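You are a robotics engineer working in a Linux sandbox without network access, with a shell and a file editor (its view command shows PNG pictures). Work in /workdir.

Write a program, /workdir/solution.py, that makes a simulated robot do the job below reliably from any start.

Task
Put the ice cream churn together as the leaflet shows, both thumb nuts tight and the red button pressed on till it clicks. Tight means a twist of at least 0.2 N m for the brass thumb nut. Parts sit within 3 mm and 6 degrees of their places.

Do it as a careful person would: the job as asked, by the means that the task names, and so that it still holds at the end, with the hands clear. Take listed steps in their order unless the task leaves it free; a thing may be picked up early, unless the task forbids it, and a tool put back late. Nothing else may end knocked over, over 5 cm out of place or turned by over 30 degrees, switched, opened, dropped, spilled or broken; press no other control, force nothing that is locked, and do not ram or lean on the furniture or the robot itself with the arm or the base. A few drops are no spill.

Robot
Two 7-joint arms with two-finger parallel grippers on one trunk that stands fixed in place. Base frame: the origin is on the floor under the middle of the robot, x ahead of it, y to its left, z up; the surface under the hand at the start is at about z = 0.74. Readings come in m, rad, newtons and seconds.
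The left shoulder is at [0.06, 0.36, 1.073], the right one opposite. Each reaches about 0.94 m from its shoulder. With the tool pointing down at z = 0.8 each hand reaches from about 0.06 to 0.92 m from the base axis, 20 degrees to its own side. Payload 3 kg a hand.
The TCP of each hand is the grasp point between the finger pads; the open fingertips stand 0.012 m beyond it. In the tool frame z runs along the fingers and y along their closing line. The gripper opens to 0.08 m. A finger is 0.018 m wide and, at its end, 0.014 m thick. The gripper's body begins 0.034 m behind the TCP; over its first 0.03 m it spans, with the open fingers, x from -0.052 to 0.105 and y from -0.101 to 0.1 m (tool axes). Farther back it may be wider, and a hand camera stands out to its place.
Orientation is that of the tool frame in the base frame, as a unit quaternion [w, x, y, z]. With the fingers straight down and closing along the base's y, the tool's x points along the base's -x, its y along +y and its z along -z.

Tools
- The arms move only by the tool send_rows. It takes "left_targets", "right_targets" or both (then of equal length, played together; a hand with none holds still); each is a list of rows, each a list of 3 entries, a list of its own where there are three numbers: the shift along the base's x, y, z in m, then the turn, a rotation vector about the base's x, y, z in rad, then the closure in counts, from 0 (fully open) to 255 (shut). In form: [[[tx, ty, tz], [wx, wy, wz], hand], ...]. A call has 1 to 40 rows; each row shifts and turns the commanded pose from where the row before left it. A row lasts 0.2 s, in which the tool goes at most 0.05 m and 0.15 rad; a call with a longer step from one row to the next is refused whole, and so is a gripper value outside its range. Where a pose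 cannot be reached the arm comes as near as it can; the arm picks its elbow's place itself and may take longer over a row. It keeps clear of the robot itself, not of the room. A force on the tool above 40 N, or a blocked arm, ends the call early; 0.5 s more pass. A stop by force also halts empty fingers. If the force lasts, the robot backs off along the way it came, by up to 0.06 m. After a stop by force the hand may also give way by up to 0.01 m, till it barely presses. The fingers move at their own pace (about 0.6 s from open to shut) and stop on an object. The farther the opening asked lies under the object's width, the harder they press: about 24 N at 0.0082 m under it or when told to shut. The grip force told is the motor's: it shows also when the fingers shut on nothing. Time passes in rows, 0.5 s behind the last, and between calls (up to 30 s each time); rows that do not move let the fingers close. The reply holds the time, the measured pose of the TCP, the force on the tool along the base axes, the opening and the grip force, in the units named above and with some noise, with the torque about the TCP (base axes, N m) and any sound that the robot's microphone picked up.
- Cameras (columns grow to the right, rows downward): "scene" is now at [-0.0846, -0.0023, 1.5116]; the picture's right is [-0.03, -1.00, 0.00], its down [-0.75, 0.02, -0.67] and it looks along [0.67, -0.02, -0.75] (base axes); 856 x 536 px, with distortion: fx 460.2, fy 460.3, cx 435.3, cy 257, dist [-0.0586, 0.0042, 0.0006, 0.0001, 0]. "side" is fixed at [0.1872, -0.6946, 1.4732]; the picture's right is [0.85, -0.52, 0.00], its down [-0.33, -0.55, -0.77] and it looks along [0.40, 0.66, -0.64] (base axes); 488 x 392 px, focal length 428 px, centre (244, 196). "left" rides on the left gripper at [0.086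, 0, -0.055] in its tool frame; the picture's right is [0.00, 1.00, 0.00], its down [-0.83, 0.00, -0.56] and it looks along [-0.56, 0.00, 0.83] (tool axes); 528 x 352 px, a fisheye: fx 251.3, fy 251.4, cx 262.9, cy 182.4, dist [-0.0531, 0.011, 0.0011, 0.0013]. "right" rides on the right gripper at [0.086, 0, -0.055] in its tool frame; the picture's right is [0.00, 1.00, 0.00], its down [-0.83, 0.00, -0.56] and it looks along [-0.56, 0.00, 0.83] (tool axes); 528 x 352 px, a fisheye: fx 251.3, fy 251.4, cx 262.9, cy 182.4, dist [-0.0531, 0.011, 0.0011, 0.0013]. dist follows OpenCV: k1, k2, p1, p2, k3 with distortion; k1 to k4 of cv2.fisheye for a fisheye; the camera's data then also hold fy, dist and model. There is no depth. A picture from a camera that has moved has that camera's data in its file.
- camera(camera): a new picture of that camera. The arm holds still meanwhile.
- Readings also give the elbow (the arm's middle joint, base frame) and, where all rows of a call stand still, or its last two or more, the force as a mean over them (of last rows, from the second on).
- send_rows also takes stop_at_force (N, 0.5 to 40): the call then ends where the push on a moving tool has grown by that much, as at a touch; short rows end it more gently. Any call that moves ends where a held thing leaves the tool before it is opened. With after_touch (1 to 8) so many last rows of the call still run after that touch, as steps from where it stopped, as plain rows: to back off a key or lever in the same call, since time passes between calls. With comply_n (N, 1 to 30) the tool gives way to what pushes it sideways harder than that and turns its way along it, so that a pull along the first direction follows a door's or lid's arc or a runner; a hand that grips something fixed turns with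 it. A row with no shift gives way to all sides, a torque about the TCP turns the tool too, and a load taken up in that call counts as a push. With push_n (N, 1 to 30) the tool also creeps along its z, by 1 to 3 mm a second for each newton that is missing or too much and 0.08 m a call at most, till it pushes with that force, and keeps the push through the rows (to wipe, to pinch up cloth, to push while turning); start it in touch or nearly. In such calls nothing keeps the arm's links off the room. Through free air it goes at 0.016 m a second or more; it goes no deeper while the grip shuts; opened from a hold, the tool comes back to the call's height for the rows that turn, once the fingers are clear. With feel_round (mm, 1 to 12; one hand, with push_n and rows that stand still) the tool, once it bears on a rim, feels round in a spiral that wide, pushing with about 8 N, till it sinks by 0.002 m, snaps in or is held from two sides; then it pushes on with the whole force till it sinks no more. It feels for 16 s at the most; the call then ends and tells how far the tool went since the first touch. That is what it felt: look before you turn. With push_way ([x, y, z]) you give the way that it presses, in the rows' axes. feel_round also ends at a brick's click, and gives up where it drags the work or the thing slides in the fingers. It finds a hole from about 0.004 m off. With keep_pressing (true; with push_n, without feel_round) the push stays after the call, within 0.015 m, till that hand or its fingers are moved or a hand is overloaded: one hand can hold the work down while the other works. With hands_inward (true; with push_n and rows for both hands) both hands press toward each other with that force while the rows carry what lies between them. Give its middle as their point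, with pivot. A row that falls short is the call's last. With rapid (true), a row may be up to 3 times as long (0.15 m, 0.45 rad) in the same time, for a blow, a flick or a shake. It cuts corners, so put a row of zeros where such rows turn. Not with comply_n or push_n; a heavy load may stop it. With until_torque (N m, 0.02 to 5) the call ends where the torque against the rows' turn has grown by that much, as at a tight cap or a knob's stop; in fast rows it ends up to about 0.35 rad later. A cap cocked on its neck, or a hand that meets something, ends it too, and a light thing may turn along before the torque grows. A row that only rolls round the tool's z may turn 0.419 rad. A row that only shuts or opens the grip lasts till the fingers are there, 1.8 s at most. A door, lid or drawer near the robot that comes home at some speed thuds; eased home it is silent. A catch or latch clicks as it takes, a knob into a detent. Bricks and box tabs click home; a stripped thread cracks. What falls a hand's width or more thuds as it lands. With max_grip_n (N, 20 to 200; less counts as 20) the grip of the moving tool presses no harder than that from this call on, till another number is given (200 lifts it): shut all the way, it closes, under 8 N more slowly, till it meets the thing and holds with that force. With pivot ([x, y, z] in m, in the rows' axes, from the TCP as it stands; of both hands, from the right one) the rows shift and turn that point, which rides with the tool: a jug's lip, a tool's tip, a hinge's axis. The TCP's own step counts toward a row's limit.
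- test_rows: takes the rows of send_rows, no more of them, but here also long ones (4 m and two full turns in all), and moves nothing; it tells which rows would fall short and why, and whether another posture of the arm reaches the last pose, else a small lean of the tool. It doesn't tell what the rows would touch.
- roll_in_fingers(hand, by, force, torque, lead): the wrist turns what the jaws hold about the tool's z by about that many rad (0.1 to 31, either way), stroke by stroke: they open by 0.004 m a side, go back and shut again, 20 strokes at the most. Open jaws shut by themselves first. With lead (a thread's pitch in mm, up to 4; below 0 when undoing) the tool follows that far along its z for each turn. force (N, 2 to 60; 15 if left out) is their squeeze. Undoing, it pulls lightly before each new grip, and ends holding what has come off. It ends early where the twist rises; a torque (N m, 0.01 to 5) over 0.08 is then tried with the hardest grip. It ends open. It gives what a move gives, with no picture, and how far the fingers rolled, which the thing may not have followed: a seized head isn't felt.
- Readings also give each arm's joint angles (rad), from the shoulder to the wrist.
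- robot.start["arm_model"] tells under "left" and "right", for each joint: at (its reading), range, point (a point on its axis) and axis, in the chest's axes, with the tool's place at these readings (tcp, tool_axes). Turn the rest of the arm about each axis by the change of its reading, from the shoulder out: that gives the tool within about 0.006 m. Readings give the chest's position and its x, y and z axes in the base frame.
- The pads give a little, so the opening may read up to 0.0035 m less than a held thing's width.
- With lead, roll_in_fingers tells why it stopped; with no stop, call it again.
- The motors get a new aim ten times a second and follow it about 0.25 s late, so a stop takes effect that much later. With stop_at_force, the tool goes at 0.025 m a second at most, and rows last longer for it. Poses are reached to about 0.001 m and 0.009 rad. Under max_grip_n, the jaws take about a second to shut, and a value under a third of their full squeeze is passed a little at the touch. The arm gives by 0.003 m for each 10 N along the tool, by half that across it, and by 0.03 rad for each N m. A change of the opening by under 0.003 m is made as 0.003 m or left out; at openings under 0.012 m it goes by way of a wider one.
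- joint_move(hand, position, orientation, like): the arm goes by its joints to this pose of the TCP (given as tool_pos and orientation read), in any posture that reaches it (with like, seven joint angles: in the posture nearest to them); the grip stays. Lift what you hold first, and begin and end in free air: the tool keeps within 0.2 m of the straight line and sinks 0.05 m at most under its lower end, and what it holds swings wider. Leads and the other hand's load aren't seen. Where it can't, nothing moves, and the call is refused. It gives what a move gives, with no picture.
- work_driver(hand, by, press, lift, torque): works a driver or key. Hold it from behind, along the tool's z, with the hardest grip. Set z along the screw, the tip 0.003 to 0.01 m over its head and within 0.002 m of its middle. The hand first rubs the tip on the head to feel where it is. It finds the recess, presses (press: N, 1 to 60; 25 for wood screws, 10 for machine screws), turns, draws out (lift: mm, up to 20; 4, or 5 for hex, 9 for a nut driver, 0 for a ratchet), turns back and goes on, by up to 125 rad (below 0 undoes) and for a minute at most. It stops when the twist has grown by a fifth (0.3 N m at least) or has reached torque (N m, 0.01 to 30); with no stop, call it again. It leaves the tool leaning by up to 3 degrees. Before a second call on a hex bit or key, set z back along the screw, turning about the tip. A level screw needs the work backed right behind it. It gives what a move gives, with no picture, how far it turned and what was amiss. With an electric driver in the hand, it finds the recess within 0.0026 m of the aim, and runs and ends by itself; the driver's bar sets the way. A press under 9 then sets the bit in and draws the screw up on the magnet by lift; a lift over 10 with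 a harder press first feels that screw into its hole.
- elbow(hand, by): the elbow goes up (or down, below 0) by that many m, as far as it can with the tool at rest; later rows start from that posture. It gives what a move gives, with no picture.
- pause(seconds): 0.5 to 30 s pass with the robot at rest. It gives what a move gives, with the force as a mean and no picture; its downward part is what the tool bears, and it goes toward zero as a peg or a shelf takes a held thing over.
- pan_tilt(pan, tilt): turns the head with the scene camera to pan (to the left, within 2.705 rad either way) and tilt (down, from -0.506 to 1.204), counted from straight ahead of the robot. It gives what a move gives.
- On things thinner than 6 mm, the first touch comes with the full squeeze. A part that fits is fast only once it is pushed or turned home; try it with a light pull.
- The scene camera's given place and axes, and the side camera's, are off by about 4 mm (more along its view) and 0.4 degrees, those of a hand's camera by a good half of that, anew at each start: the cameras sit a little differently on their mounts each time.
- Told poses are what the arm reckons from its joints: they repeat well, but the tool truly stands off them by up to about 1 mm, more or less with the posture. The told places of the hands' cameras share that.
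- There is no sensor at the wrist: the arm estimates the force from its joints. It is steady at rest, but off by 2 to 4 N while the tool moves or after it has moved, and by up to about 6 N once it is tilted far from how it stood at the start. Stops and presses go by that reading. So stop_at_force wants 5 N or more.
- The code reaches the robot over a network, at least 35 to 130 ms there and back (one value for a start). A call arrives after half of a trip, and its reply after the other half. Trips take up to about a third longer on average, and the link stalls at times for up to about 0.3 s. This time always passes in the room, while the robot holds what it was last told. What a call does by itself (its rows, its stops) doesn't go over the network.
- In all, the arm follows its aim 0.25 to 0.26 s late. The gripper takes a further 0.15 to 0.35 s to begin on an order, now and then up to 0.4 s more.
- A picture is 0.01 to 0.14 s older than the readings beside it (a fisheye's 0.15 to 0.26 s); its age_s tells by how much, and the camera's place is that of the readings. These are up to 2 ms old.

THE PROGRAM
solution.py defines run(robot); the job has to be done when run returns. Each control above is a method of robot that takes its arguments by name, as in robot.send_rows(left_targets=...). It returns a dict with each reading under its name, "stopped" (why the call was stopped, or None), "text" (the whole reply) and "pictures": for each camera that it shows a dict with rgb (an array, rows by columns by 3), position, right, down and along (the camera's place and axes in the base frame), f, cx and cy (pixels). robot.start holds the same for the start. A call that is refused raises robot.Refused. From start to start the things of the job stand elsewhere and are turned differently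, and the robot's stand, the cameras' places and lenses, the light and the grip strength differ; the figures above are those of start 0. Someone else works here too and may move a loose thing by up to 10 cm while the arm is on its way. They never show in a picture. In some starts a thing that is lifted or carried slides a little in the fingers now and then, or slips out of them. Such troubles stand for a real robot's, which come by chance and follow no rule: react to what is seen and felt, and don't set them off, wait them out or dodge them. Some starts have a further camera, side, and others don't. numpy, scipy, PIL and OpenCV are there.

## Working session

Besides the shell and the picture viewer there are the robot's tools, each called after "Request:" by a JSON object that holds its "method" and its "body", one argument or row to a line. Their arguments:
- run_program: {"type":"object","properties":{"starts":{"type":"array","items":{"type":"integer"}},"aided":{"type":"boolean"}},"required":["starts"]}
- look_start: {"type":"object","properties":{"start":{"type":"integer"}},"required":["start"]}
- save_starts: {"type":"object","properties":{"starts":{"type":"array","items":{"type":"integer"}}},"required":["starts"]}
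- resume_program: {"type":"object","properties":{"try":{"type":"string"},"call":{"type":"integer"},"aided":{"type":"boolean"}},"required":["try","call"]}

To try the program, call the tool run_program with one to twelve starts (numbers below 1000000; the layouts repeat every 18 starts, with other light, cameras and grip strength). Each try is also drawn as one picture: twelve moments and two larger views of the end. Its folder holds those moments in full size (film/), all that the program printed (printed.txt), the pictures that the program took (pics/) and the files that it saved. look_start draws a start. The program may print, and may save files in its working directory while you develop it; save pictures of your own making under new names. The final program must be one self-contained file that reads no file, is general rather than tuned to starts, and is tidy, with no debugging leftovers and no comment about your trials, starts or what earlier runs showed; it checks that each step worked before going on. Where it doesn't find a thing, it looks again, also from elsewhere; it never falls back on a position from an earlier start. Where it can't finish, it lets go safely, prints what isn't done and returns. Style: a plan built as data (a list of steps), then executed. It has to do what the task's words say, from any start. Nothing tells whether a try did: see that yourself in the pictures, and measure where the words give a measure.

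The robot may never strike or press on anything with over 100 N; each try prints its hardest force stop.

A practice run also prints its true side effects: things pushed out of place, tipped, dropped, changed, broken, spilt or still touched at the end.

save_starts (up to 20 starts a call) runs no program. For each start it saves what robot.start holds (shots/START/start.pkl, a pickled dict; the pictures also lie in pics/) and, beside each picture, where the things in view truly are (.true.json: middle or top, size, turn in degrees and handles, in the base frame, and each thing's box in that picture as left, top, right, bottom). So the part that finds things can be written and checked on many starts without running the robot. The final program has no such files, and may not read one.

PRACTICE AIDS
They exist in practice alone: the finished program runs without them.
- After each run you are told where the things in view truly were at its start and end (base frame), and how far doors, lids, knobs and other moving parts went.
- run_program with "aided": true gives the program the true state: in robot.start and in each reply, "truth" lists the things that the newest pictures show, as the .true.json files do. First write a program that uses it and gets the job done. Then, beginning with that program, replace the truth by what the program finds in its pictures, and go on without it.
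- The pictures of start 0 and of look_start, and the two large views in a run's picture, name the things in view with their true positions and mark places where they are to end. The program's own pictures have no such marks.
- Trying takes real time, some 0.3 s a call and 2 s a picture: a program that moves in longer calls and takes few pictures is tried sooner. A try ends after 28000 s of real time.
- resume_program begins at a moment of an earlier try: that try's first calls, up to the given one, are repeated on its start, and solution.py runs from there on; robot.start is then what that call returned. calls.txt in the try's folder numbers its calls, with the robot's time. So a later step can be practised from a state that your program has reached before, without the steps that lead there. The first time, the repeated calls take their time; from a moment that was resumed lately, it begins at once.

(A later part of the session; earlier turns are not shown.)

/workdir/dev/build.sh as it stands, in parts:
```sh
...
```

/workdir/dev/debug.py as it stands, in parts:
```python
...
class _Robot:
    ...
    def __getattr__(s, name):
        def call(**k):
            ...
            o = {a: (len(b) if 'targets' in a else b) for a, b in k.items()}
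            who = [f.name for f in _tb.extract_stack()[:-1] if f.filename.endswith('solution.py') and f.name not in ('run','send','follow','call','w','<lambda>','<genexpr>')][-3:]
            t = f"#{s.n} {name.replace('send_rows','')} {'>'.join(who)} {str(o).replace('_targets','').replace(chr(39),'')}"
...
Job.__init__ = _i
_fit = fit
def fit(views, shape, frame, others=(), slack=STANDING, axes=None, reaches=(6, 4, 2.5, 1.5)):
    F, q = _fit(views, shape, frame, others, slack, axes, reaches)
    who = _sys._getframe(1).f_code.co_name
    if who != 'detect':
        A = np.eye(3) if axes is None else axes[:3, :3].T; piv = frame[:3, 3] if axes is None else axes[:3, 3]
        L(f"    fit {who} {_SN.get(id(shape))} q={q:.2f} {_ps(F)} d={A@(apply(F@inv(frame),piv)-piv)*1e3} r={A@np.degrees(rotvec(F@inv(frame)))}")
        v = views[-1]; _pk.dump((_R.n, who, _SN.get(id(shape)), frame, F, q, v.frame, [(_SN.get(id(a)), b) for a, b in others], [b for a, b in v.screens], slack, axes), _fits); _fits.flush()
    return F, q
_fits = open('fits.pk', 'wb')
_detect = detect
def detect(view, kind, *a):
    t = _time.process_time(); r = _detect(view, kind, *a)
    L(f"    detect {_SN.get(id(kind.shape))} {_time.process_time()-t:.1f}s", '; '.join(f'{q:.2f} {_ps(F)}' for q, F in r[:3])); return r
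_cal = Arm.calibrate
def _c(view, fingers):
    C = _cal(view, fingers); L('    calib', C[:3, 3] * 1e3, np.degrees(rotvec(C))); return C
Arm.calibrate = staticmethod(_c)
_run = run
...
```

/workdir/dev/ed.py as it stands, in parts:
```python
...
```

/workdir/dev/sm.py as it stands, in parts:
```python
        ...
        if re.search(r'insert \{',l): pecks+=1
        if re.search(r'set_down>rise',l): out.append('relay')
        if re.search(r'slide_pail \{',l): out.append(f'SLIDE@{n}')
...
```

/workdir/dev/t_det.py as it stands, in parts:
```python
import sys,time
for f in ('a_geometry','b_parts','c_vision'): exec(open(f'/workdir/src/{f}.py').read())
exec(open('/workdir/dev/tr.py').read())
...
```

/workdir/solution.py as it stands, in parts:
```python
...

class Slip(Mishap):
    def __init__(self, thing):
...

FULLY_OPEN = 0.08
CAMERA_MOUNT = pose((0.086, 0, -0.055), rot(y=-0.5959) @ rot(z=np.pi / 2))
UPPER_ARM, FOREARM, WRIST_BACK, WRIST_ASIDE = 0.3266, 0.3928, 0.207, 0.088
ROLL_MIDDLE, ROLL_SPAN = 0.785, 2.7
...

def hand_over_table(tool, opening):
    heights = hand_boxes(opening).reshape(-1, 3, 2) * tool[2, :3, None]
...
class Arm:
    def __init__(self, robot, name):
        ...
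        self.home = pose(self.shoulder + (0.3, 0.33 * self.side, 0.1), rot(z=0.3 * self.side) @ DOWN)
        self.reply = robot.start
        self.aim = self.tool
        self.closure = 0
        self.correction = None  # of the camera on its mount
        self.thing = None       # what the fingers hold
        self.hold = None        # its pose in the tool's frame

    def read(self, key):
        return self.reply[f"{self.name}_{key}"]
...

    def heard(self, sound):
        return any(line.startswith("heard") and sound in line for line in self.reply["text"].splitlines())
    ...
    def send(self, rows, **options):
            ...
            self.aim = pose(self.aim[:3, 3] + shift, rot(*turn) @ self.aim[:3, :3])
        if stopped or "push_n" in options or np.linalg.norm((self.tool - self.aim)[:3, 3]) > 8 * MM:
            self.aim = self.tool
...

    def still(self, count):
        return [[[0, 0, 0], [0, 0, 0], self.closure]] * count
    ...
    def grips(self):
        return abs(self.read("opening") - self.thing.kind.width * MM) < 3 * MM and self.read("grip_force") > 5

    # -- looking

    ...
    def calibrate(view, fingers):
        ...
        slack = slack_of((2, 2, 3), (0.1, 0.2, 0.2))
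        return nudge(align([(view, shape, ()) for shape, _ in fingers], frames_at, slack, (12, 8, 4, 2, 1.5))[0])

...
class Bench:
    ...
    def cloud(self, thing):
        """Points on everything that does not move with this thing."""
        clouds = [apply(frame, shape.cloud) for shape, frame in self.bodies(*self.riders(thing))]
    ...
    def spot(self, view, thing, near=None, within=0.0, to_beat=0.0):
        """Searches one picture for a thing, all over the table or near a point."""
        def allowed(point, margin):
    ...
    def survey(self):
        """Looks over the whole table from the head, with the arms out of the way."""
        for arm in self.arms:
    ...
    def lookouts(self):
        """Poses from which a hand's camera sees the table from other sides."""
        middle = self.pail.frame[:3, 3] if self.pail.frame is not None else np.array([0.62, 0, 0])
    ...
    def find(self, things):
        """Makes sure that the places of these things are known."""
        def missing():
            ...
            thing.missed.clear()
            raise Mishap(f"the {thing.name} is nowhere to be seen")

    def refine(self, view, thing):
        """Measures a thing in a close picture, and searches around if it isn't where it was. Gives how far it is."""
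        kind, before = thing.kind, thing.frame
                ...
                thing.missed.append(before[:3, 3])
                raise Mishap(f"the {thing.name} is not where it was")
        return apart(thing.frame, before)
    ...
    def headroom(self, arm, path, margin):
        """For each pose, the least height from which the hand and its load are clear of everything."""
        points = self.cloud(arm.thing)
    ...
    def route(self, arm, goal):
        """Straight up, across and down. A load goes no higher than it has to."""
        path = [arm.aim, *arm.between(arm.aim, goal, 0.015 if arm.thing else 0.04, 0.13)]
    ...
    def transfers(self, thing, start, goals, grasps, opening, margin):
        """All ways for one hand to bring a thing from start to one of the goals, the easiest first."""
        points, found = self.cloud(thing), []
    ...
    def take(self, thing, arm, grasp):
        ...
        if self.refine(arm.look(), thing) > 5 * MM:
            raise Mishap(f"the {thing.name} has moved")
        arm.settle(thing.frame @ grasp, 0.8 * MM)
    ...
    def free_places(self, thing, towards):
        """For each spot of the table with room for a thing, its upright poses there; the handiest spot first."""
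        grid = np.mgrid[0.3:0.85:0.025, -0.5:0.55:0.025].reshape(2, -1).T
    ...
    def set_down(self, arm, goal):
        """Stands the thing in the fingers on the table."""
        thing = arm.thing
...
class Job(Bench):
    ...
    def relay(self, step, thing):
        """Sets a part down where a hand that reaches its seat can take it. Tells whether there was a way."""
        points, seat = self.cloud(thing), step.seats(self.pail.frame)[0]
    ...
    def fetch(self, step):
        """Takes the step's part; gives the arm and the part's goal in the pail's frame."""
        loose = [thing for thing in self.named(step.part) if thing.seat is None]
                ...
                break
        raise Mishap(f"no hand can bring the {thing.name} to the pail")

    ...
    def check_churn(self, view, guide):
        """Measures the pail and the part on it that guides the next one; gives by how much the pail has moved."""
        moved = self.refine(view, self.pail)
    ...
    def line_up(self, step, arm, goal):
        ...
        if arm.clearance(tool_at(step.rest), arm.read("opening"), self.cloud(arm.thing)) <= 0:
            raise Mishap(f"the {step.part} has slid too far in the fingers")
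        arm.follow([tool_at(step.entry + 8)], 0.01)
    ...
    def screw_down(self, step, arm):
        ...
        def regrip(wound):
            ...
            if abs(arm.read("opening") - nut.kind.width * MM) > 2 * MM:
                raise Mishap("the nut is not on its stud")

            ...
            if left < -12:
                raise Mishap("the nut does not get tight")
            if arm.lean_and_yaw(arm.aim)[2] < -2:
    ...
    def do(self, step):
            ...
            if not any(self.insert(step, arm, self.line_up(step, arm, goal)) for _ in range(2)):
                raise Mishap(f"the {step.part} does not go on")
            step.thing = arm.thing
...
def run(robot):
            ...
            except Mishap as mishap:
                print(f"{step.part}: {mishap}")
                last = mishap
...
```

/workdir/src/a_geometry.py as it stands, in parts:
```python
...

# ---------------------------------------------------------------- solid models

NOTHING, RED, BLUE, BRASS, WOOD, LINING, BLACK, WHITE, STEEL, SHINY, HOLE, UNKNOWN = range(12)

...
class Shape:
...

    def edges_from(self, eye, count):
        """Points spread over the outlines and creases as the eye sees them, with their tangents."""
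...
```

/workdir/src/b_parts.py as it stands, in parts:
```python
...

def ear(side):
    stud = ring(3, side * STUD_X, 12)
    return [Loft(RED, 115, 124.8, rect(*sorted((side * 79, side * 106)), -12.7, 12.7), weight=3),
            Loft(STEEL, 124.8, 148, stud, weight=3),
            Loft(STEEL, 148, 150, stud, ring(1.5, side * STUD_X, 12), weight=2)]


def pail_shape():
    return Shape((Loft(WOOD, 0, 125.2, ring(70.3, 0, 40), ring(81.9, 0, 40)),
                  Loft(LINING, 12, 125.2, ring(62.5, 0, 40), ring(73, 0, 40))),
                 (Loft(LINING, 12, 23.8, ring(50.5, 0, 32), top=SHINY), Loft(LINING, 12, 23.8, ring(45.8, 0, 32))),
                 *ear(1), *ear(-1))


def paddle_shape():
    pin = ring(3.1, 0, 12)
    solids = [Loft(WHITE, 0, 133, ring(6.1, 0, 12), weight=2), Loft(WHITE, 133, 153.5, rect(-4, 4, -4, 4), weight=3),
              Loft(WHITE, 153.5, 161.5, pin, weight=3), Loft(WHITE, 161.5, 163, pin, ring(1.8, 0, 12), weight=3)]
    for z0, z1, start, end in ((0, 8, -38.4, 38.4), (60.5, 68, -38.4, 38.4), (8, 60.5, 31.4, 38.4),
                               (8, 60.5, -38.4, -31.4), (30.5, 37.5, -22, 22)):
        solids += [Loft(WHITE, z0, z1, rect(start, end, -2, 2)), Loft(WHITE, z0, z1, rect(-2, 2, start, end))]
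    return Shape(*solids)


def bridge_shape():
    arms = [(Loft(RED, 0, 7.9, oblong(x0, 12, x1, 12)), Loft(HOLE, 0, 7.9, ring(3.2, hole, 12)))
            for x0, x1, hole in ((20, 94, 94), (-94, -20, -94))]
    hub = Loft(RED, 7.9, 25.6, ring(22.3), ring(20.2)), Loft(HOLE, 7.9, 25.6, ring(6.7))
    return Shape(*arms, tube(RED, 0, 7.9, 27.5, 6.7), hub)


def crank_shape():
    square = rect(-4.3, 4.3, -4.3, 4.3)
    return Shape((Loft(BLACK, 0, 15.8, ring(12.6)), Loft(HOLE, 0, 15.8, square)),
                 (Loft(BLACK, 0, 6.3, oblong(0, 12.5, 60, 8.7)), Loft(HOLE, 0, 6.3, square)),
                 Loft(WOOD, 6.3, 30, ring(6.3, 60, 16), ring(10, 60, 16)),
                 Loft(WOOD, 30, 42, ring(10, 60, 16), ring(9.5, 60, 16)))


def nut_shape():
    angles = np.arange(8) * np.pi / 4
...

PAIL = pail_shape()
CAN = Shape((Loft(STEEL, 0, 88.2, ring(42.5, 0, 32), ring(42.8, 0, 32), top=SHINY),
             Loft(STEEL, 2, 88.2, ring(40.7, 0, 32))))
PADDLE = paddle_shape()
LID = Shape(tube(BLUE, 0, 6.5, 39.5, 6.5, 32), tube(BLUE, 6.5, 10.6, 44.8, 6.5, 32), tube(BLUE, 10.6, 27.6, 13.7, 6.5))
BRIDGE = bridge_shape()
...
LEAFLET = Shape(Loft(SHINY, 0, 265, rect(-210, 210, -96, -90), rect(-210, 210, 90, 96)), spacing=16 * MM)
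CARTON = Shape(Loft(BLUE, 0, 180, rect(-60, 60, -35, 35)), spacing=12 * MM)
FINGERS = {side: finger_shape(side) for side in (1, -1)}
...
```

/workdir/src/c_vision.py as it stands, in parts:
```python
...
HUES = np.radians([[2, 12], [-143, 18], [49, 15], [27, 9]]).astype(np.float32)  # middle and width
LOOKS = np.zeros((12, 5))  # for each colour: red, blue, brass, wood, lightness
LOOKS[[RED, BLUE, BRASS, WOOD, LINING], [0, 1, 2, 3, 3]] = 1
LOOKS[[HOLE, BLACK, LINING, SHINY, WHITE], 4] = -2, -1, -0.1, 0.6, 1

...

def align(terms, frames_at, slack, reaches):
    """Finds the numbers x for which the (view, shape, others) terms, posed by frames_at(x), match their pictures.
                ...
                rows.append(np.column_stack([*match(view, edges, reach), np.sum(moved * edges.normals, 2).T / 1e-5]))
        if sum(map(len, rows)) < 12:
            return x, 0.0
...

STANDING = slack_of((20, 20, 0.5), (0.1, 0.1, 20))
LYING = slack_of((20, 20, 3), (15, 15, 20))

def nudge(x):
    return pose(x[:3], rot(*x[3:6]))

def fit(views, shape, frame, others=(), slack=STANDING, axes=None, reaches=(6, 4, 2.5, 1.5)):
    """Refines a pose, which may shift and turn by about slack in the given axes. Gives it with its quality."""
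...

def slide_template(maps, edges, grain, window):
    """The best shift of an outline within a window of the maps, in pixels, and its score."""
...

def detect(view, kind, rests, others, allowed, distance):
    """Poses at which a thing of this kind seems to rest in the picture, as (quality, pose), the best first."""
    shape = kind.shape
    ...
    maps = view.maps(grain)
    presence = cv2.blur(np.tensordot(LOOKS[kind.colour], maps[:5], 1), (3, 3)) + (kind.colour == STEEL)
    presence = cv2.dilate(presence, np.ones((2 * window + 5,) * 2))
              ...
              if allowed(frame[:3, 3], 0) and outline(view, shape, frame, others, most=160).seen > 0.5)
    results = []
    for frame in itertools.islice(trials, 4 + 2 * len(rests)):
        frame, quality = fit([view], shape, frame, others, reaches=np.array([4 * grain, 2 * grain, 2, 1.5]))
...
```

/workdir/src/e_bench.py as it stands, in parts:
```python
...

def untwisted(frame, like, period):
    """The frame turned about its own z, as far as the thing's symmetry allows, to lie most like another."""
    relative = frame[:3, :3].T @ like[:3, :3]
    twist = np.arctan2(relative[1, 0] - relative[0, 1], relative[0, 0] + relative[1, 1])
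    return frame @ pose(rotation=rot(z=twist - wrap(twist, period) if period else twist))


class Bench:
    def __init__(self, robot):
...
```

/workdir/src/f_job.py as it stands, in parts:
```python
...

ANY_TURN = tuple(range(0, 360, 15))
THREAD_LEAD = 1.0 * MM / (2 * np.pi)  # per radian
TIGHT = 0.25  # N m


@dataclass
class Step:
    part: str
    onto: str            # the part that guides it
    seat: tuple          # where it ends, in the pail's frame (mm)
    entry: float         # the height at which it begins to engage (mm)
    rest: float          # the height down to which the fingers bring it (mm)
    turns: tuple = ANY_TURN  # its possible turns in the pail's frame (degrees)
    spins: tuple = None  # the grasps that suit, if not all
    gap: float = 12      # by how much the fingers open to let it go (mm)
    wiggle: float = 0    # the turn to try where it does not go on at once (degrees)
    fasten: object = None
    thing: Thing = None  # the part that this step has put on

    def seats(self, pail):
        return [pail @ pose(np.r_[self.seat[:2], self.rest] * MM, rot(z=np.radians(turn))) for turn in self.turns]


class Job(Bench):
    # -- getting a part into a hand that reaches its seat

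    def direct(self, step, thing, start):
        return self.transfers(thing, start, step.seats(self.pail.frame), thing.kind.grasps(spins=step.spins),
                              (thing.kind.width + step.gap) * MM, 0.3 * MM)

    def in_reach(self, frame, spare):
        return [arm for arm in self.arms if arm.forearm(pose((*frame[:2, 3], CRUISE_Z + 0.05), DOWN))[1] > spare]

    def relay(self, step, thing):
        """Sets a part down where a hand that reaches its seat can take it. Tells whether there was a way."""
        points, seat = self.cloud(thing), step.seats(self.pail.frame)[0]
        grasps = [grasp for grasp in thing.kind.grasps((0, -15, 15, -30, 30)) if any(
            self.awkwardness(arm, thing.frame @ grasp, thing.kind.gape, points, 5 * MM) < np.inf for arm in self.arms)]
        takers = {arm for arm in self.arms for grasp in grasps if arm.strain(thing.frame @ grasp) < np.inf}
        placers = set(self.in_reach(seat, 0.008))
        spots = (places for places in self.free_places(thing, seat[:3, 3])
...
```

View /workdir/view/a.png

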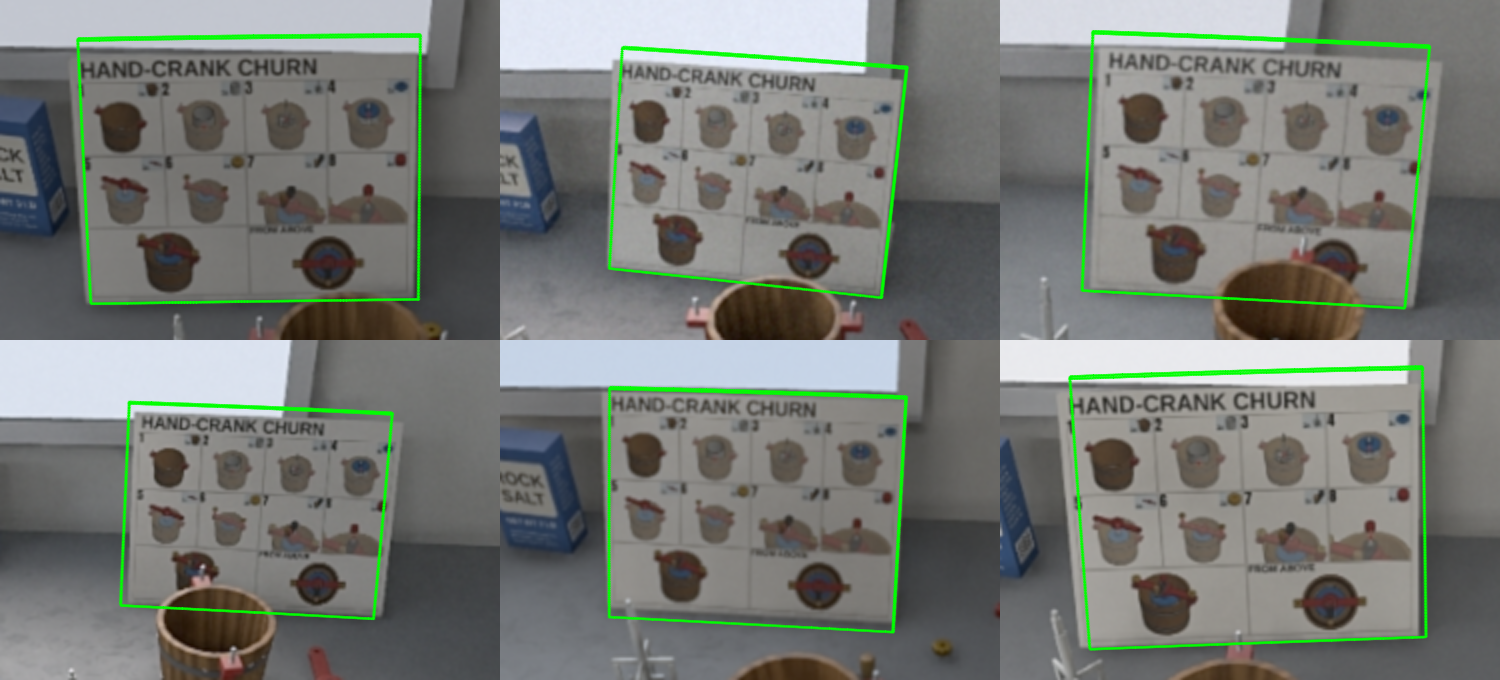

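```bash
cd /workdir; cp -r src /tmp/src_015; cat > /tmp/e.py <<'E'
exec(open('/workdir/dev/ed.py').read())
sub('a_geometry',"WHITE, STEEL, SHINY, HOLE, UNKNOWN = range(12)","WHITE, PALE, STEEL, SHINY, HOLE, UNKNOWN = range(13)")
sub('a_geometry',"    def edges_from(self, eye, count):",'''    def height_in(self, frame):
        """How far its lowest point is over the table."""
        return apply(frame, self.corners)[:, 2].min() - TABLE_Z

    def grounded(self, frame):
        return shifted(frame, -self.height_in(frame) * UP)

    def edges_from(self, eye, count):''')
sub('a_geometry',"# ---------------------------------------------------------------- solid models",'''def untwisted(frame, like, period):
    """The frame turned about its own z, as far as a thing's symmetry allows, to lie most like another."""
    relative = frame[:3, :3].T @ like[:3, :3]
    twist = np.arctan2(relative[1, 0] - relative[0, 1], relative[0, 0] + relative[1, 1])
    return frame @ pose(rotation=rot(z=twist - wrap(twist, period) if period else twist))


# ---------------------------------------------------------------- solid models''')
cut('b_parts',"def ear(side)","PAIL = pail",'''def ear(side):
    stud = ring(2.9, side * STUD_X, 12)
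    return [Loft(RED, 115, 125.8, rect(*sorted((side * 79, side * 105.7)), -12.4, 12.4), weight=3),
            Loft(STEEL, 125.8, 148, stud, weight=3),
            Loft(STEEL, 148, 150, stud, ring(2, side * STUD_X, 12), weight=2)]


def pail_shape():
    return Shape((Loft(WOOD, 0, 126, ring(70.3, 0, 40), ring(81.7, 0, 40)),
                  Loft(LINING, 12, 126, ring(62.5, 0, 40), ring(73, 0, 40))),
                 (Loft(LINING, 12, 24, ring(50.5, 0, 32), top=SHINY), Loft(LINING, 12, 24, ring(45.8, 0, 32))),
                 *ear(1), *ear(-1))


def paddle_shape():
    solids = [Loft(PALE, 0, 133, ring(6.1, 0, 12), weight=2), Loft(PALE, 133, 154, rect(-4, 4, -4, 4), weight=3),
              Loft(PALE, 154, 162.5, ring(3.05, 0, 12), weight=3)]
    for z0, z1, start, end in ((0, 9, -38.5, 38.5), (61.8, 69.6, -38.5, 38.5), (9, 61.8, 31.3, 38.5),
                               (9, 61.8, -38.5, -31.3), (31.5, 38.5, -22, 22)):
        solids += [Loft(PALE, z0, z1, rect(start, end, -1.9, 1.9)), Loft(PALE, z0, z1, rect(-1.9, 1.9, start, end))]
    return Shape(*solids)


def bridge_shape():
    arms = [(Loft(RED, 0, 7.6, oblong(x0, 12.2, x1, 12.2)), Loft(HOLE, 0, 7.6, ring(3.6, hole, 12)))
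            for x0, x1, hole in ((20, 94.6, STUD_X), (-94.6, -20, -STUD_X))]
    hub = Loft(RED, 7.6, 25.4, ring(22.5), ring(19.9)), Loft(HOLE, 7.6, 25.4, ring(7))
    return Shape(*arms, tube(RED, 0, 7.6, 28, 7), hub)


def crank_shape():
    square = rect(-4.6, 4.6, -4.6, 4.6)
    return Shape((Loft(BLACK, 0, 15.5, ring(12.9)), Loft(HOLE, 0, 15.5, square, weight=2)),
                 (Loft(BLACK, 0, 6.7, oblong(0, 12.8, 60.2, 8.8)), Loft(HOLE, 0, 6.7, square)),
                 Loft(WOOD, 6.7, 29.2, ring(6.5, 60.2, 16), ring(10.3, 60.2, 16)),
                 Loft(WOOD, 29.2, 42, ring(10.3, 60.2, 16), ring(9.5, 60.2, 16)))


def nut_shape():
    angles = np.arange(8) * np.pi / 4
    lobes = 13.4 * np.column_stack([np.cos(angles), np.sin(angles)])
    return Shape(tube(BRASS, 0, 5.7, 7, 3.1, 12),
                 (Loft(BRASS, 5.7, 15.2, lobes), Loft(HOLE, 5.7, 15.2, ring(3.1, 0, 12), weight=2)))


def finger_shape(side):
    def section(half_width, inner, outer):
        return rect(-half_width, half_width, *sorted((side * inner, side * outer)))

    plate, root = section(8.75, 9.83, 15.05), section(10.5, 17.4, 27.08)
    return Shape(Loft(BLACK, -5.3, 9.2, section(8.75, 0.45, 9.83)), Loft(WHITE, -4.6, 9.2, plate),
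                 Loft(WHITE, -24.8, -4.6, root, plate), Loft(UNKNOWN, -34, -22.8, section(11, 5, 28)))


''')
cut('b_parts',"LID = Shape","CARTON",'''LID = Shape(tube(BLUE, 0, 7, 39.5, 6.7, 32), tube(BLUE, 7, 11, 45, 6.7, 32), tube(BLUE, 11, 28.2, 13.8, 6.7))
BRIDGE = bridge_shape()
NUT = nut_shape()
CRANK = crank_shape()
BUTTON = Shape((Loft(RED, 0, 13, ring(9.8)), Loft(HOLE, 0, 10, ring(3.5, 0, 12))),
               Loft(RED, 13, 15.5, ring(9.8), ring(5.5)))
LEAFLET = Shape(Loft(PALE, 0, 265, rect(-96, -92, -210, 210), rect(39, 43, -210, 210)), spacing=16 * MM)
''')
sub('b_parts',"rect(-60, 60, -35, 35)","rect(-35, 35, -60, 60)")
sub('b_parts',"0, 88.2, ring(42.5","0, 88.5, ring(42.5"); sub('b_parts',"2, 88.2,","2, 88.5,")
open('/workdir/src/b_parts2.py','w').write('''
ANY_TURN = tuple(range(0, 360, 15))


@dataclass
class Grip:
    """A place where the fingers can take a thing (mm)."""
    middle: tuple
    width: float
    standoff: float          # of the TCP from the middle
    spins: tuple = ANY_TURN  # turns of the hand about the thing's axis (degrees)
    aside: float = 0         # of the pads from the middle, where they pinch a wall


@dataclass
class Grasp:
    frame: np.ndarray  # the tool in the thing's frame
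    width: float

    @property
    def gape(self):
        """The opening with which the fingers come to the thing."""
        return self.width + 24 * MM


@dataclass
class Kind:
    shape: Shape
    colour: int
    period: float      # the turn after which it looks the same; 0 where turns are not told apart
    sure: float        # share of its edges that a picture has to show
    grips: tuple = ()  # the first one serves to put it on
    falls: tuple = ()  # the ways it can lie, as turns about z, then y, then x (degrees)

    def rests(self, fallen):
        """Poses in which it rests on the table, each with the turn after which it looks the same."""
        turns = Rotation.from_euler("zyx", [(0, 0, 0), *(self.falls if fallen else ())], degrees=True).as_matrix()
        return [(self.shape.grounded(pose(rotation=turn)), self.period if abs(turn[2, 2]) > 0.999 else 2 * np.pi)
                for turn in turns]

    def grasps(self, pitches=(0,), spins=None, grips=None):
        """The tool pitches about the fingers' closing line."""
        grasps = [Grasp(pose(np.array(grip.middle) * MM, rot(z=spin) @ rot(y=pitch) @ DOWN)
                        @ pose(np.array([0, aside, -grip.standoff - 2.5 * abs(np.sin(2 * pitch))]) * MM),
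                        grip.width * MM)
                  for pitch in np.radians(pitches) for grip in self.grips[:grips]
                  for aside in {grip.aside, -grip.aside} for spin in np.radians(spins or grip.spins)]
        return [grasp for grasp in grasps if box_clearance(HAND_BOXES, grasp.frame, self.shape.cloud) > 2 * MM]


KINDS = {
    "leaflet": Kind(LEAFLET, PALE, 0, 0.4),
    "carton": Kind(CARTON, BLUE, 0, 0.35),
    "pail": Kind(PAIL, WOOD, np.pi, 0.5, tuple(Grip((x, 0, 120), 25, 7, (0, 180)) for x in (STUD_X, -STUD_X))),
    "can": Kind(CAN, STEEL, 0, 0.65, (Grip((0, 0, 84), 3.6, 8, aside=41.7),), ((0, 0, 90),)),
    "paddle": Kind(PADDLE, PALE, np.pi / 2, 0.6,
                   (Grip((0, 0, 143.5), 8, 3, (0, 90, 180, 270)), Grip((0, 0, 122), 12, 2, (45, 135, 225, 315))),
                   ((45, 0, 90),)),
    "lid": Kind(LID, BLUE, 0, 0.6, (Grip((0, 0, 19), 27.5, 7.5),), ((0, 0, 180), (0, 0, 151))),
    "bridge": Kind(BRIDGE, RED, np.pi, 0.6, (Grip((0, 0, 17), 43.5, 6),), ((0, 0, 180), (0, 12, 180), (0, 0, 108))),
    "nut": Kind(NUT, BRASS, np.pi / 4, 0.6, (Grip((0, 0, 10.5), 26, 6.5),), ((0, 0, 180), (15, 0, 90))),
    "crank": Kind(CRANK, BLACK, 2 * np.pi, 0.68, (Grip((0, 0, 8), 25, 6.5, (0, 180)), Grip((60, 0, 33), 20, 3)),
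                  ((4, 0, 90), (-4, 0, -90), (0, 25, 180))),
    "button": Kind(BUTTON, RED, 0, 0.7, (Grip((0, 0, 8), 19.5, 7),), ((0, 0, 180), (0, 0, 90))),
}

''')
sub('c_vision',"np.zeros((12, 5))","np.zeros((UNKNOWN + 1, 5))")
sub('c_vision',"LOOKS[[HOLE, BLACK, LINING, SHINY, WHITE], 4] = -2, -1, -0.1, 0.6, 1","LOOKS[[HOLE, BLACK, LINING, PALE, SHINY, WHITE], 4] = -2, -1, -0.1, 0.28, 0.6, 1")
cut('c_vision',"def align(","        if sum(map(len, rows))",'''def align(view, shapes, frames_at, others, slack, reaches):
    """Finds the numbers x for which the shapes, posed by frames_at(x), match the picture.

    slack is how far each number is expected to lie from zero. Also gives the share of edges that were found."""
    x, prior = np.zeros(len(slack)), 1 / np.maximum(slack, 1e-6) ** 2
    for reach in reaches:
        bodies, nudged = list(zip(shapes, frames_at(x))), [frames_at(x + 1e-5 * e) for e in np.eye(len(x))]
        rows = []
        for k, body in enumerate(bodies):
            edges = outline(view, *body, [*others, *bodies[:k], *bodies[k + 1:]])
            if len(edges.points):
                moved = view.project(np.stack([apply(f[k], edges.points) for f in nudged])) - edges.pixels
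                rows.append(np.column_stack([*match(view, edges, reach), np.sum(moved * edges.normals, 2).T / 1e-5]))
''')
cut('c_vision',"STANDING = ","def nudge",'''STANDING = slack_of((20, 20, 0.5), (0, 0, 20))
LYING = slack_of((20, 20, 1), (5, 5, 20))


''')
cut('c_vision',"def fit(","def slide_template",'''def fit(view, shape, frame, others=(), slack=STANDING, axes=None, reaches=(6, 4, 2.5, 1.5), riders=()):
    """Refines a pose, which may shift and turn by about slack in the given axes. Gives it with its quality.

    riders are (shape, pose) bodies in the shape's frame that move with it."""
    axes = pose(frame[:3, 3]) if axes is None else axes
    shapes, seats = zip((shape, np.eye(4)), *riders)

    def frames_at(x):
        return axes @ nudge(x) @ inv(axes) @ frame @ np.array(seats)

    x, quality = align(view, shapes, frames_at, others, slack, reaches)
    return frames_at(x)[0], quality


''')
sub('c_vision',"def detect(view, kind, rests, others, allowed, distance):","def detect(view, kind, rests, others, riders, allowed, distance):")
sub('c_vision',"(kind.colour == STEEL)","(kind.colour in (STEEL, PALE))")
cut('c_vision',"    results = []\n",None,'''    reaches = 4 * grain, 2 * grain, 2, 1.5
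    results = [fit(view, shape, frame, others, LYING if tilt_of(frame) > 0.1 else STANDING, None, reaches, riders)
               for frame in itertools.islice(trials, 4 + 2 * len(rests))]
    return sorted(results, key=lambda result: -result[1])

''')
sub('c_vision',"as (quality, pose), the best","as (pose, quality), the best")
E
python3 /tmp/e.py; cat > dev/t_scene.py <<'E'
# detection of chosen kinds in the survey pictures of runs, against truth
exec(open('/workdir/dev/st.py').read())
import json,time
TN={'wooden churn pail':'pail','churn can':'can','churn paddle':'paddle','blue can lid':'lid','red churn bridge':'bridge','churn crank':'crank','brass thumb nut':'nut','red crank button':'button','churn leaflet':'leaflet'}
LF={3:(1.012,.164),4:(1.019,.042),5:(.989,-.113),12:(1.033,-.012),13:(1.071,-.113)}
_d=detect; last=[]
def detect(*a):
    r=_d(*a); last[:]=r; return r
seen=set()
for d in sorted(sum((glob.glob(f'/workdir/runs/{b}_*') for b in sys.argv[1:]),[]),key=lambda d:int(d.split('start')[1])):
    s=int(d.split('start')[1])
    if s in seen: continue
    seen.add(s); T=[]
    for f in glob.glob(f'/workdir/shots/{s%18}/pics/*.true.json'):
        x=json.load(open(f)); T+=[(TN.get(t['name']),t['centre'][:2]) for t in (x if isinstance(x,list) else x['things'])]
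    if s%18 in LF: T.append(('leaflet',LF[s%18]))
    v=View(pickle.load(open(sorted(glob.glob(d+'/v*.pk'))[0],'rb'))); j=Job(FR()); out=[]; t0=time.process_time()
    for t in j.things:
        ok=j.spot(v,t); err=lambda F:min([apart(apply(F,t.kind.shape.centre*(t.name!='leaflet')),np.array(c))*1e3 for n,c in T if n==t.name],default=-1)
        good=max([q for F,q in last if err(F)<30],default=0); bad=max([q for F,q in last if err(F)>=30],default=0)
        out.append(f"{t.name[:3]}{'' if ok and err(t.frame)<30 else '-' if not ok else '!!%d'%err(t.frame)} {good*100:.0f}/{bad*100:.0f}")
    print(s,' '.join(out),'%.0fs'%(time.process_time()-t0))
E
```

```text
(no output)
```

```bash
cd /workdir; cat > /tmp/e.py <<'E'
exec(open('/workdir/dev/ed.py').read())
# ---- vision
cut('c_vision',"STANDING = ","def nudge","")
sub('c_vision',"def fit(view, shape, frame, others=(), slack=STANDING, axes=None, reaches=(6, 4, 2.5, 1.5), riders=()):","def fit(view, shape, frame, others, slack, axes=None, reaches=(6, 4, 2.5, 1.5), riders=()):")
sub('c_vision',"def slide_template",'''def fit_resting(view, shape, frame, others, riders, reaches=(6, 4, 2.5, 1.5)):
    """Refines the pose of a loose thing: perched on something, lying on the table or standing on it."""
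    if shape.height_in(frame) > 8 * MM:
        return fit(view, shape, frame, others, slack_of((20, 20, 20), (20, 20, 20)), pose(apply(frame, shape.centre)),
                   (2 * reaches[0], *reaches))
    slack = slack_of((20, 20, 1), (5, 5, 20))
    if tilt_of(frame) < 0.3:
        frame, slack = shape.grounded(upright(frame)), slack_of((20, 20, 0.5), (0, 0, 20))
    frame, quality = fit(view, shape, frame, others, slack, None, reaches, riders)
    return shape.grounded(frame), quality


def slide_template''')
sub('c_vision',"fit(view, shape, frame, others, LYING if tilt_of(frame) > 0.1 else STANDING, None, reaches, riders)","fit_resting(view, shape, frame, others, riders, (4 * grain, 2 * grain, 2, 1.5))")
sub('c_vision',"    reaches = 4 * grain, 2 * grain, 2, 1.5\n","")
sub('a_geometry',"def untwisted",'''def upright(frame):
    return pose(frame[:3, 3], rot(z=yaw_of(frame)))


def untwisted''')
# ---- arm
cut('d_arm',"class Slip","FULLY_OPEN",'''class Astray(Mishap):
    """A part has left the fingers and may be anywhere near."""

    def __init__(self, thing, how):
        super().__init__(f"the {thing.name} {how}")
        self.thing = thing


''')
sub('d_arm',"        self.reply = robot.start\n","        self.reply = robot.start\n        self.posture = self.read(\"joint angles\")\n")
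sub('d_arm',"        self.hold = None        # its pose in the tool's frame\n","        self.hold = None        # its pose in the tool's frame\n        self.width = None       # and its width between the pads\n")
sub('d_arm',"def hand_over_table",'''def backed_off(tool, distance=0.025):
    return tool @ pose(-distance * UP)


def hand_over_table''')
cut('d_arm',"        if stopped or \"push_n\"","    def still",'''        if stopped:
            self.aim = self.tool
        if self.thing and ("left the tool" in (stopped or "") or not self.grips()):
            thing, self.thing = self.thing, None
            thing.frame = self.tool @ self.hold
            raise Astray(thing, "is not in the fingers")
        return stopped

    def follow(self, poses, shift=0.04):
        """Moves through free air."""
        stopped = self.send(self.rows_through(poses, shift) + self.still(1))
        miss = np.linalg.norm((self.tool - self.aim)[:3, 3])
        if miss > 3 * MM:
            self.aim = self.tool
        if stopped or miss > 10 * MM:
            raise Mishap(f"the {self.name} arm did not get there ({stopped or 'out of reach'})")

    def settle(self, goal, within=0.4 * MM, lever=0.03):
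        """Brings the TCP, or the foot of what it holds, exactly to its place at a pose.

        Each correction rides on a small hop, since the arm ignores short ways. A turn counts as at the lever's end."""
        point = self.hold[:3, 3] if self.thing else np.zeros(3)
        self.follow([goal], 0.01)
        for gain in (1, 0.7, 0.5, 0.5, 0.5):
            shift, turn = apply(goal, point) - apply(self.tool, point), rotvec(goal @ inv(self.tool))[2]
            if np.linalg.norm(np.append(shift * (1, 1, 0.3), turn * lever)) < within:
                break
            aim = pose(self.aim[:3, 3] + gain * shift, rot(z=gain * turn) @ self.aim[:3, :3])
            hop = shifted(aim, 3 * MM * UP) @ pose(rotation=rot(z=0.02 * np.sign(turn)))
            self.follow([hop, hop, aim])

    def lower(self, height, force=7.0, pace=1.5 * MM):
        """Goes down gently to a height or till something bears; gives the height that it came to."""
        aim = self.aim
        if self.send(self.rows_through([shifted(aim, (height - self.tool[2, 3]) * UP)], pace), stop_at_force=force):
            self.aim = at_height(aim, self.tool[2, 3])
        return self.tool[2, 3]

    def roll(self, angle, pace, lead=0.0, **options):
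        """Turns the upright hand about its axis, following a thread's lead; gives how far it got."""
        count, before = int(abs(angle) / pace) + 1, self.wound
        turn = -self.aim[:3, 2] * angle / count
        self.send([[[0, 0, lead * angle / count], turn.tolist(), self.closure]] * count, **options)
        return self.wound - before

''')
sub('d_arm',"    def heard(",'''    @property
    def wound(self):
        return self.lean_and_yaw(self.tool)[2]

    def heard(''')
sub('d_arm',"self.thing.kind.width * MM) < 3 * MM","self.width) < min(4 * MM, 0.8 * self.width)")
sub('d_arm',"    # -- looking",'''    def straighten(self):
        """Takes up the posture of the start again if the shoulder has wound itself up."""
        if abs(self.read("joint angles")[2] - self.posture[2]) > 1.3:
            self.reply = self.robot.joint_move(hand=self.name, position=self.read("tool_pos"),
                                               orientation=self.read("orientation"), like=self.posture)
            self.aim = self.tool

    # -- looking''')
sub('d_arm',"align([(view, shape, ()) for shape, _ in fingers], frames_at, slack,","align(view, [shape for shape, _ in fingers], frames_at, (), slack,")
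E
python3 /tmp/e.py; cat > src/e_bench.py <<'E'

# ---------------------------------------------------------------- the workbench: finding, taking and carrying things

CRUISE_Z = TABLE_Z + 0.21  # empty hands cross the table no lower than this
LEANS = (0, -15, 15, -30, 30, -45, 45)


@dataclass(eq=False)
class Thing:
    name: str
    kind: Kind
    frame: np.ndarray = None  # where it was last seen; None if that is unknown
    seat: np.ndarray = None   # its pose in the pail's frame, once it is put in
    fallen: bool = False      # whether it may lie otherwise than upright
    missed: list = field(default_factory=list)  # where a hand has looked for it in vain

    @property
    def middle(self):
        return apply(self.frame, self.kind.shape.centre)


@dataclass
class Transfer:
    cost: float
    arm: Arm
    grasp: Grasp
    goal: np.ndarray  # the thing in the base frame


class Bench:
    def __init__(self, robot):
        self.robot = robot
        self.arms = [Arm(robot, "left"), Arm(robot, "right")]
        names = ("pail", "leaflet", "carton", "lid", "bridge", "can", "paddle", "crank", "nut", "nut", "button")
        self.things = [Thing(name, KINDS[name]) for name in names]
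        self.pail, self.parts = self.things[0], self.things[3:]
        self.table = []  # points at which things were seen to stand

    def named(self, name):
        return [thing for thing in self.things if thing.name == name]

    def loose(self):
        """The parts that lie about in known places."""
        held = [arm.thing for arm in self.arms]
        return [part for part in self.parts if part.seat is None and part.frame is not None and part not in held]

    def riders(self, thing):
        """The parts that move with a thing."""
        return [part for part in self.parts if thing is self.pail and part.seat is not None]

    def place(self, thing, frame):
        thing.frame = frame
        for rider in self.riders(thing):
            rider.frame = None if frame is None else frame @ rider.seat
        if thing.seat is not None:
            thing.seat = inv(self.pail.frame) @ frame

    def bodies(self, *but):
        return [(t.kind.shape, t.frame) for t in self.things if t.frame is not None and t not in but]

    def surroundings(self, thing):
        """The bodies that stay where they are when a thing moves, and those that go with it."""
        riders = self.riders(thing)
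        return self.bodies(thing, *riders), [(rider.kind.shape, rider.seat) for rider in riders]

    def cloud(self, thing):
        """Points on everything that does not move with this thing."""
        clouds = [apply(frame, shape.cloud) for shape, frame in self.surroundings(thing)[0]]
        return np.vstack([np.zeros((1, 3)), *clouds])

    def on_table(self, points):
        return Delaunay(self.table, qhull_options="QJ").find_simplex(points) >= 0

    # -- finding

    def spot(self, view, thing, near=None, within=0.0, to_beat=0.0, rests=None):
        """Searches one picture for a thing, all over the table or near a point."""
        def allowed(point, margin):
            if near is not None:
                return apart(point, near) < within + margin
            if not kind.grips:
                return 0.8 - margin < point[0] < 1.3 + margin and abs(point[1]) < 0.7 + margin
            return 0.25 - margin < point[0] < 1.03 + margin and abs(point[1]) < 0.68 + margin and \
                all(apart(point, place) > 0.02 - margin for place in thing.missed)

        kind, obstacles = thing.kind, cKDTree(self.cloud(thing))
        distance = 1.35 * (view.eye[2] - TABLE_Z) if near is None else np.linalg.norm(view.eye - near)
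        for frame, quality in detect(view, kind, rests or kind.rests(thing.fallen), *self.surroundings(thing),
                                     allowed, distance):
            crowded = np.mean(obstacles.query(apply(frame, kind.shape.cloud))[0] < 5 * MM) > 0.15
            if quality > max(kind.sure, to_beat) and (rests or not crowded):
                stands = thing.frame is not None and tilt_of(frame) + tilt_of(thing.frame) < 0.5
                self.place(thing, untwisted(frame, thing.frame, kind.period) if stands and kind.grips else frame)
                self.table += [frame[:2, 3]] if kind.grips and not thing.fallen else []
                return True
        return False

    def survey(self):
        """Looks over the whole table from the head, with the arms out of the way."""
        for arm in self.arms:
            self.park(arm)
        self.robot.pan_tilt(pan=0.05, tilt=0.8)
        view = View(self.robot.camera(camera="scene")["pictures"]["scene"])
        for thing in self.things:
            if thing.frame is None and thing.seat is None:
                self.spot(view, thing, to_beat=thing.kind.sure + 0.1 * (thing in self.parts))

    def lookouts(self):
        """Poses from which a hand's camera sees the table from other sides."""
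        middle = self.pail.frame[:3, 3] if self.pail.frame is not None else np.array([0.62, 0, 0])
        for ahead, aside, yaw in ((0.05, 0.17, 1.3), (0.0, 0.36, 0.6), (-0.2, 0.1, 0.0), (-0.2, 0.45, 0.0),
                                  (0.1, 0.3, 2.6)):
            for arm in self.arms:
                tool = pose((middle[0] + ahead, middle[1] + aside * arm.side, 1.05), rot(z=-yaw * arm.side) @ DOWN)
                yield arm, arm.drawn_in(tool, 0.04)

    def find(self, things):
        """Makes sure that the places of these things are known."""
        def missing():
            return [thing for thing in things if thing.frame is None]

        if missing():
            self.survey()
        for arm, tool in self.lookouts():
            if missing():
                self.travel(arm, tool)
                view = arm.look()
                for thing in missing():
                    if thing.seat is None:
                        self.spot(view, thing)
        for thing in missing():
            thing.missed.clear()
            thing.fallen = True
            raise Mishap(f"the {thing.name} is nowhere to be seen")

    def refine(self, view, thing):
        """Measures a thing in a close picture, and searches around if it isn't where it was. Gives how far it is."""
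        kind, before, near = thing.kind, thing.frame, thing.middle
        frame, quality = fit_resting(view, kind.shape, before, *self.surroundings(thing))
        self.place(thing, untwisted(frame, before, kind.period))
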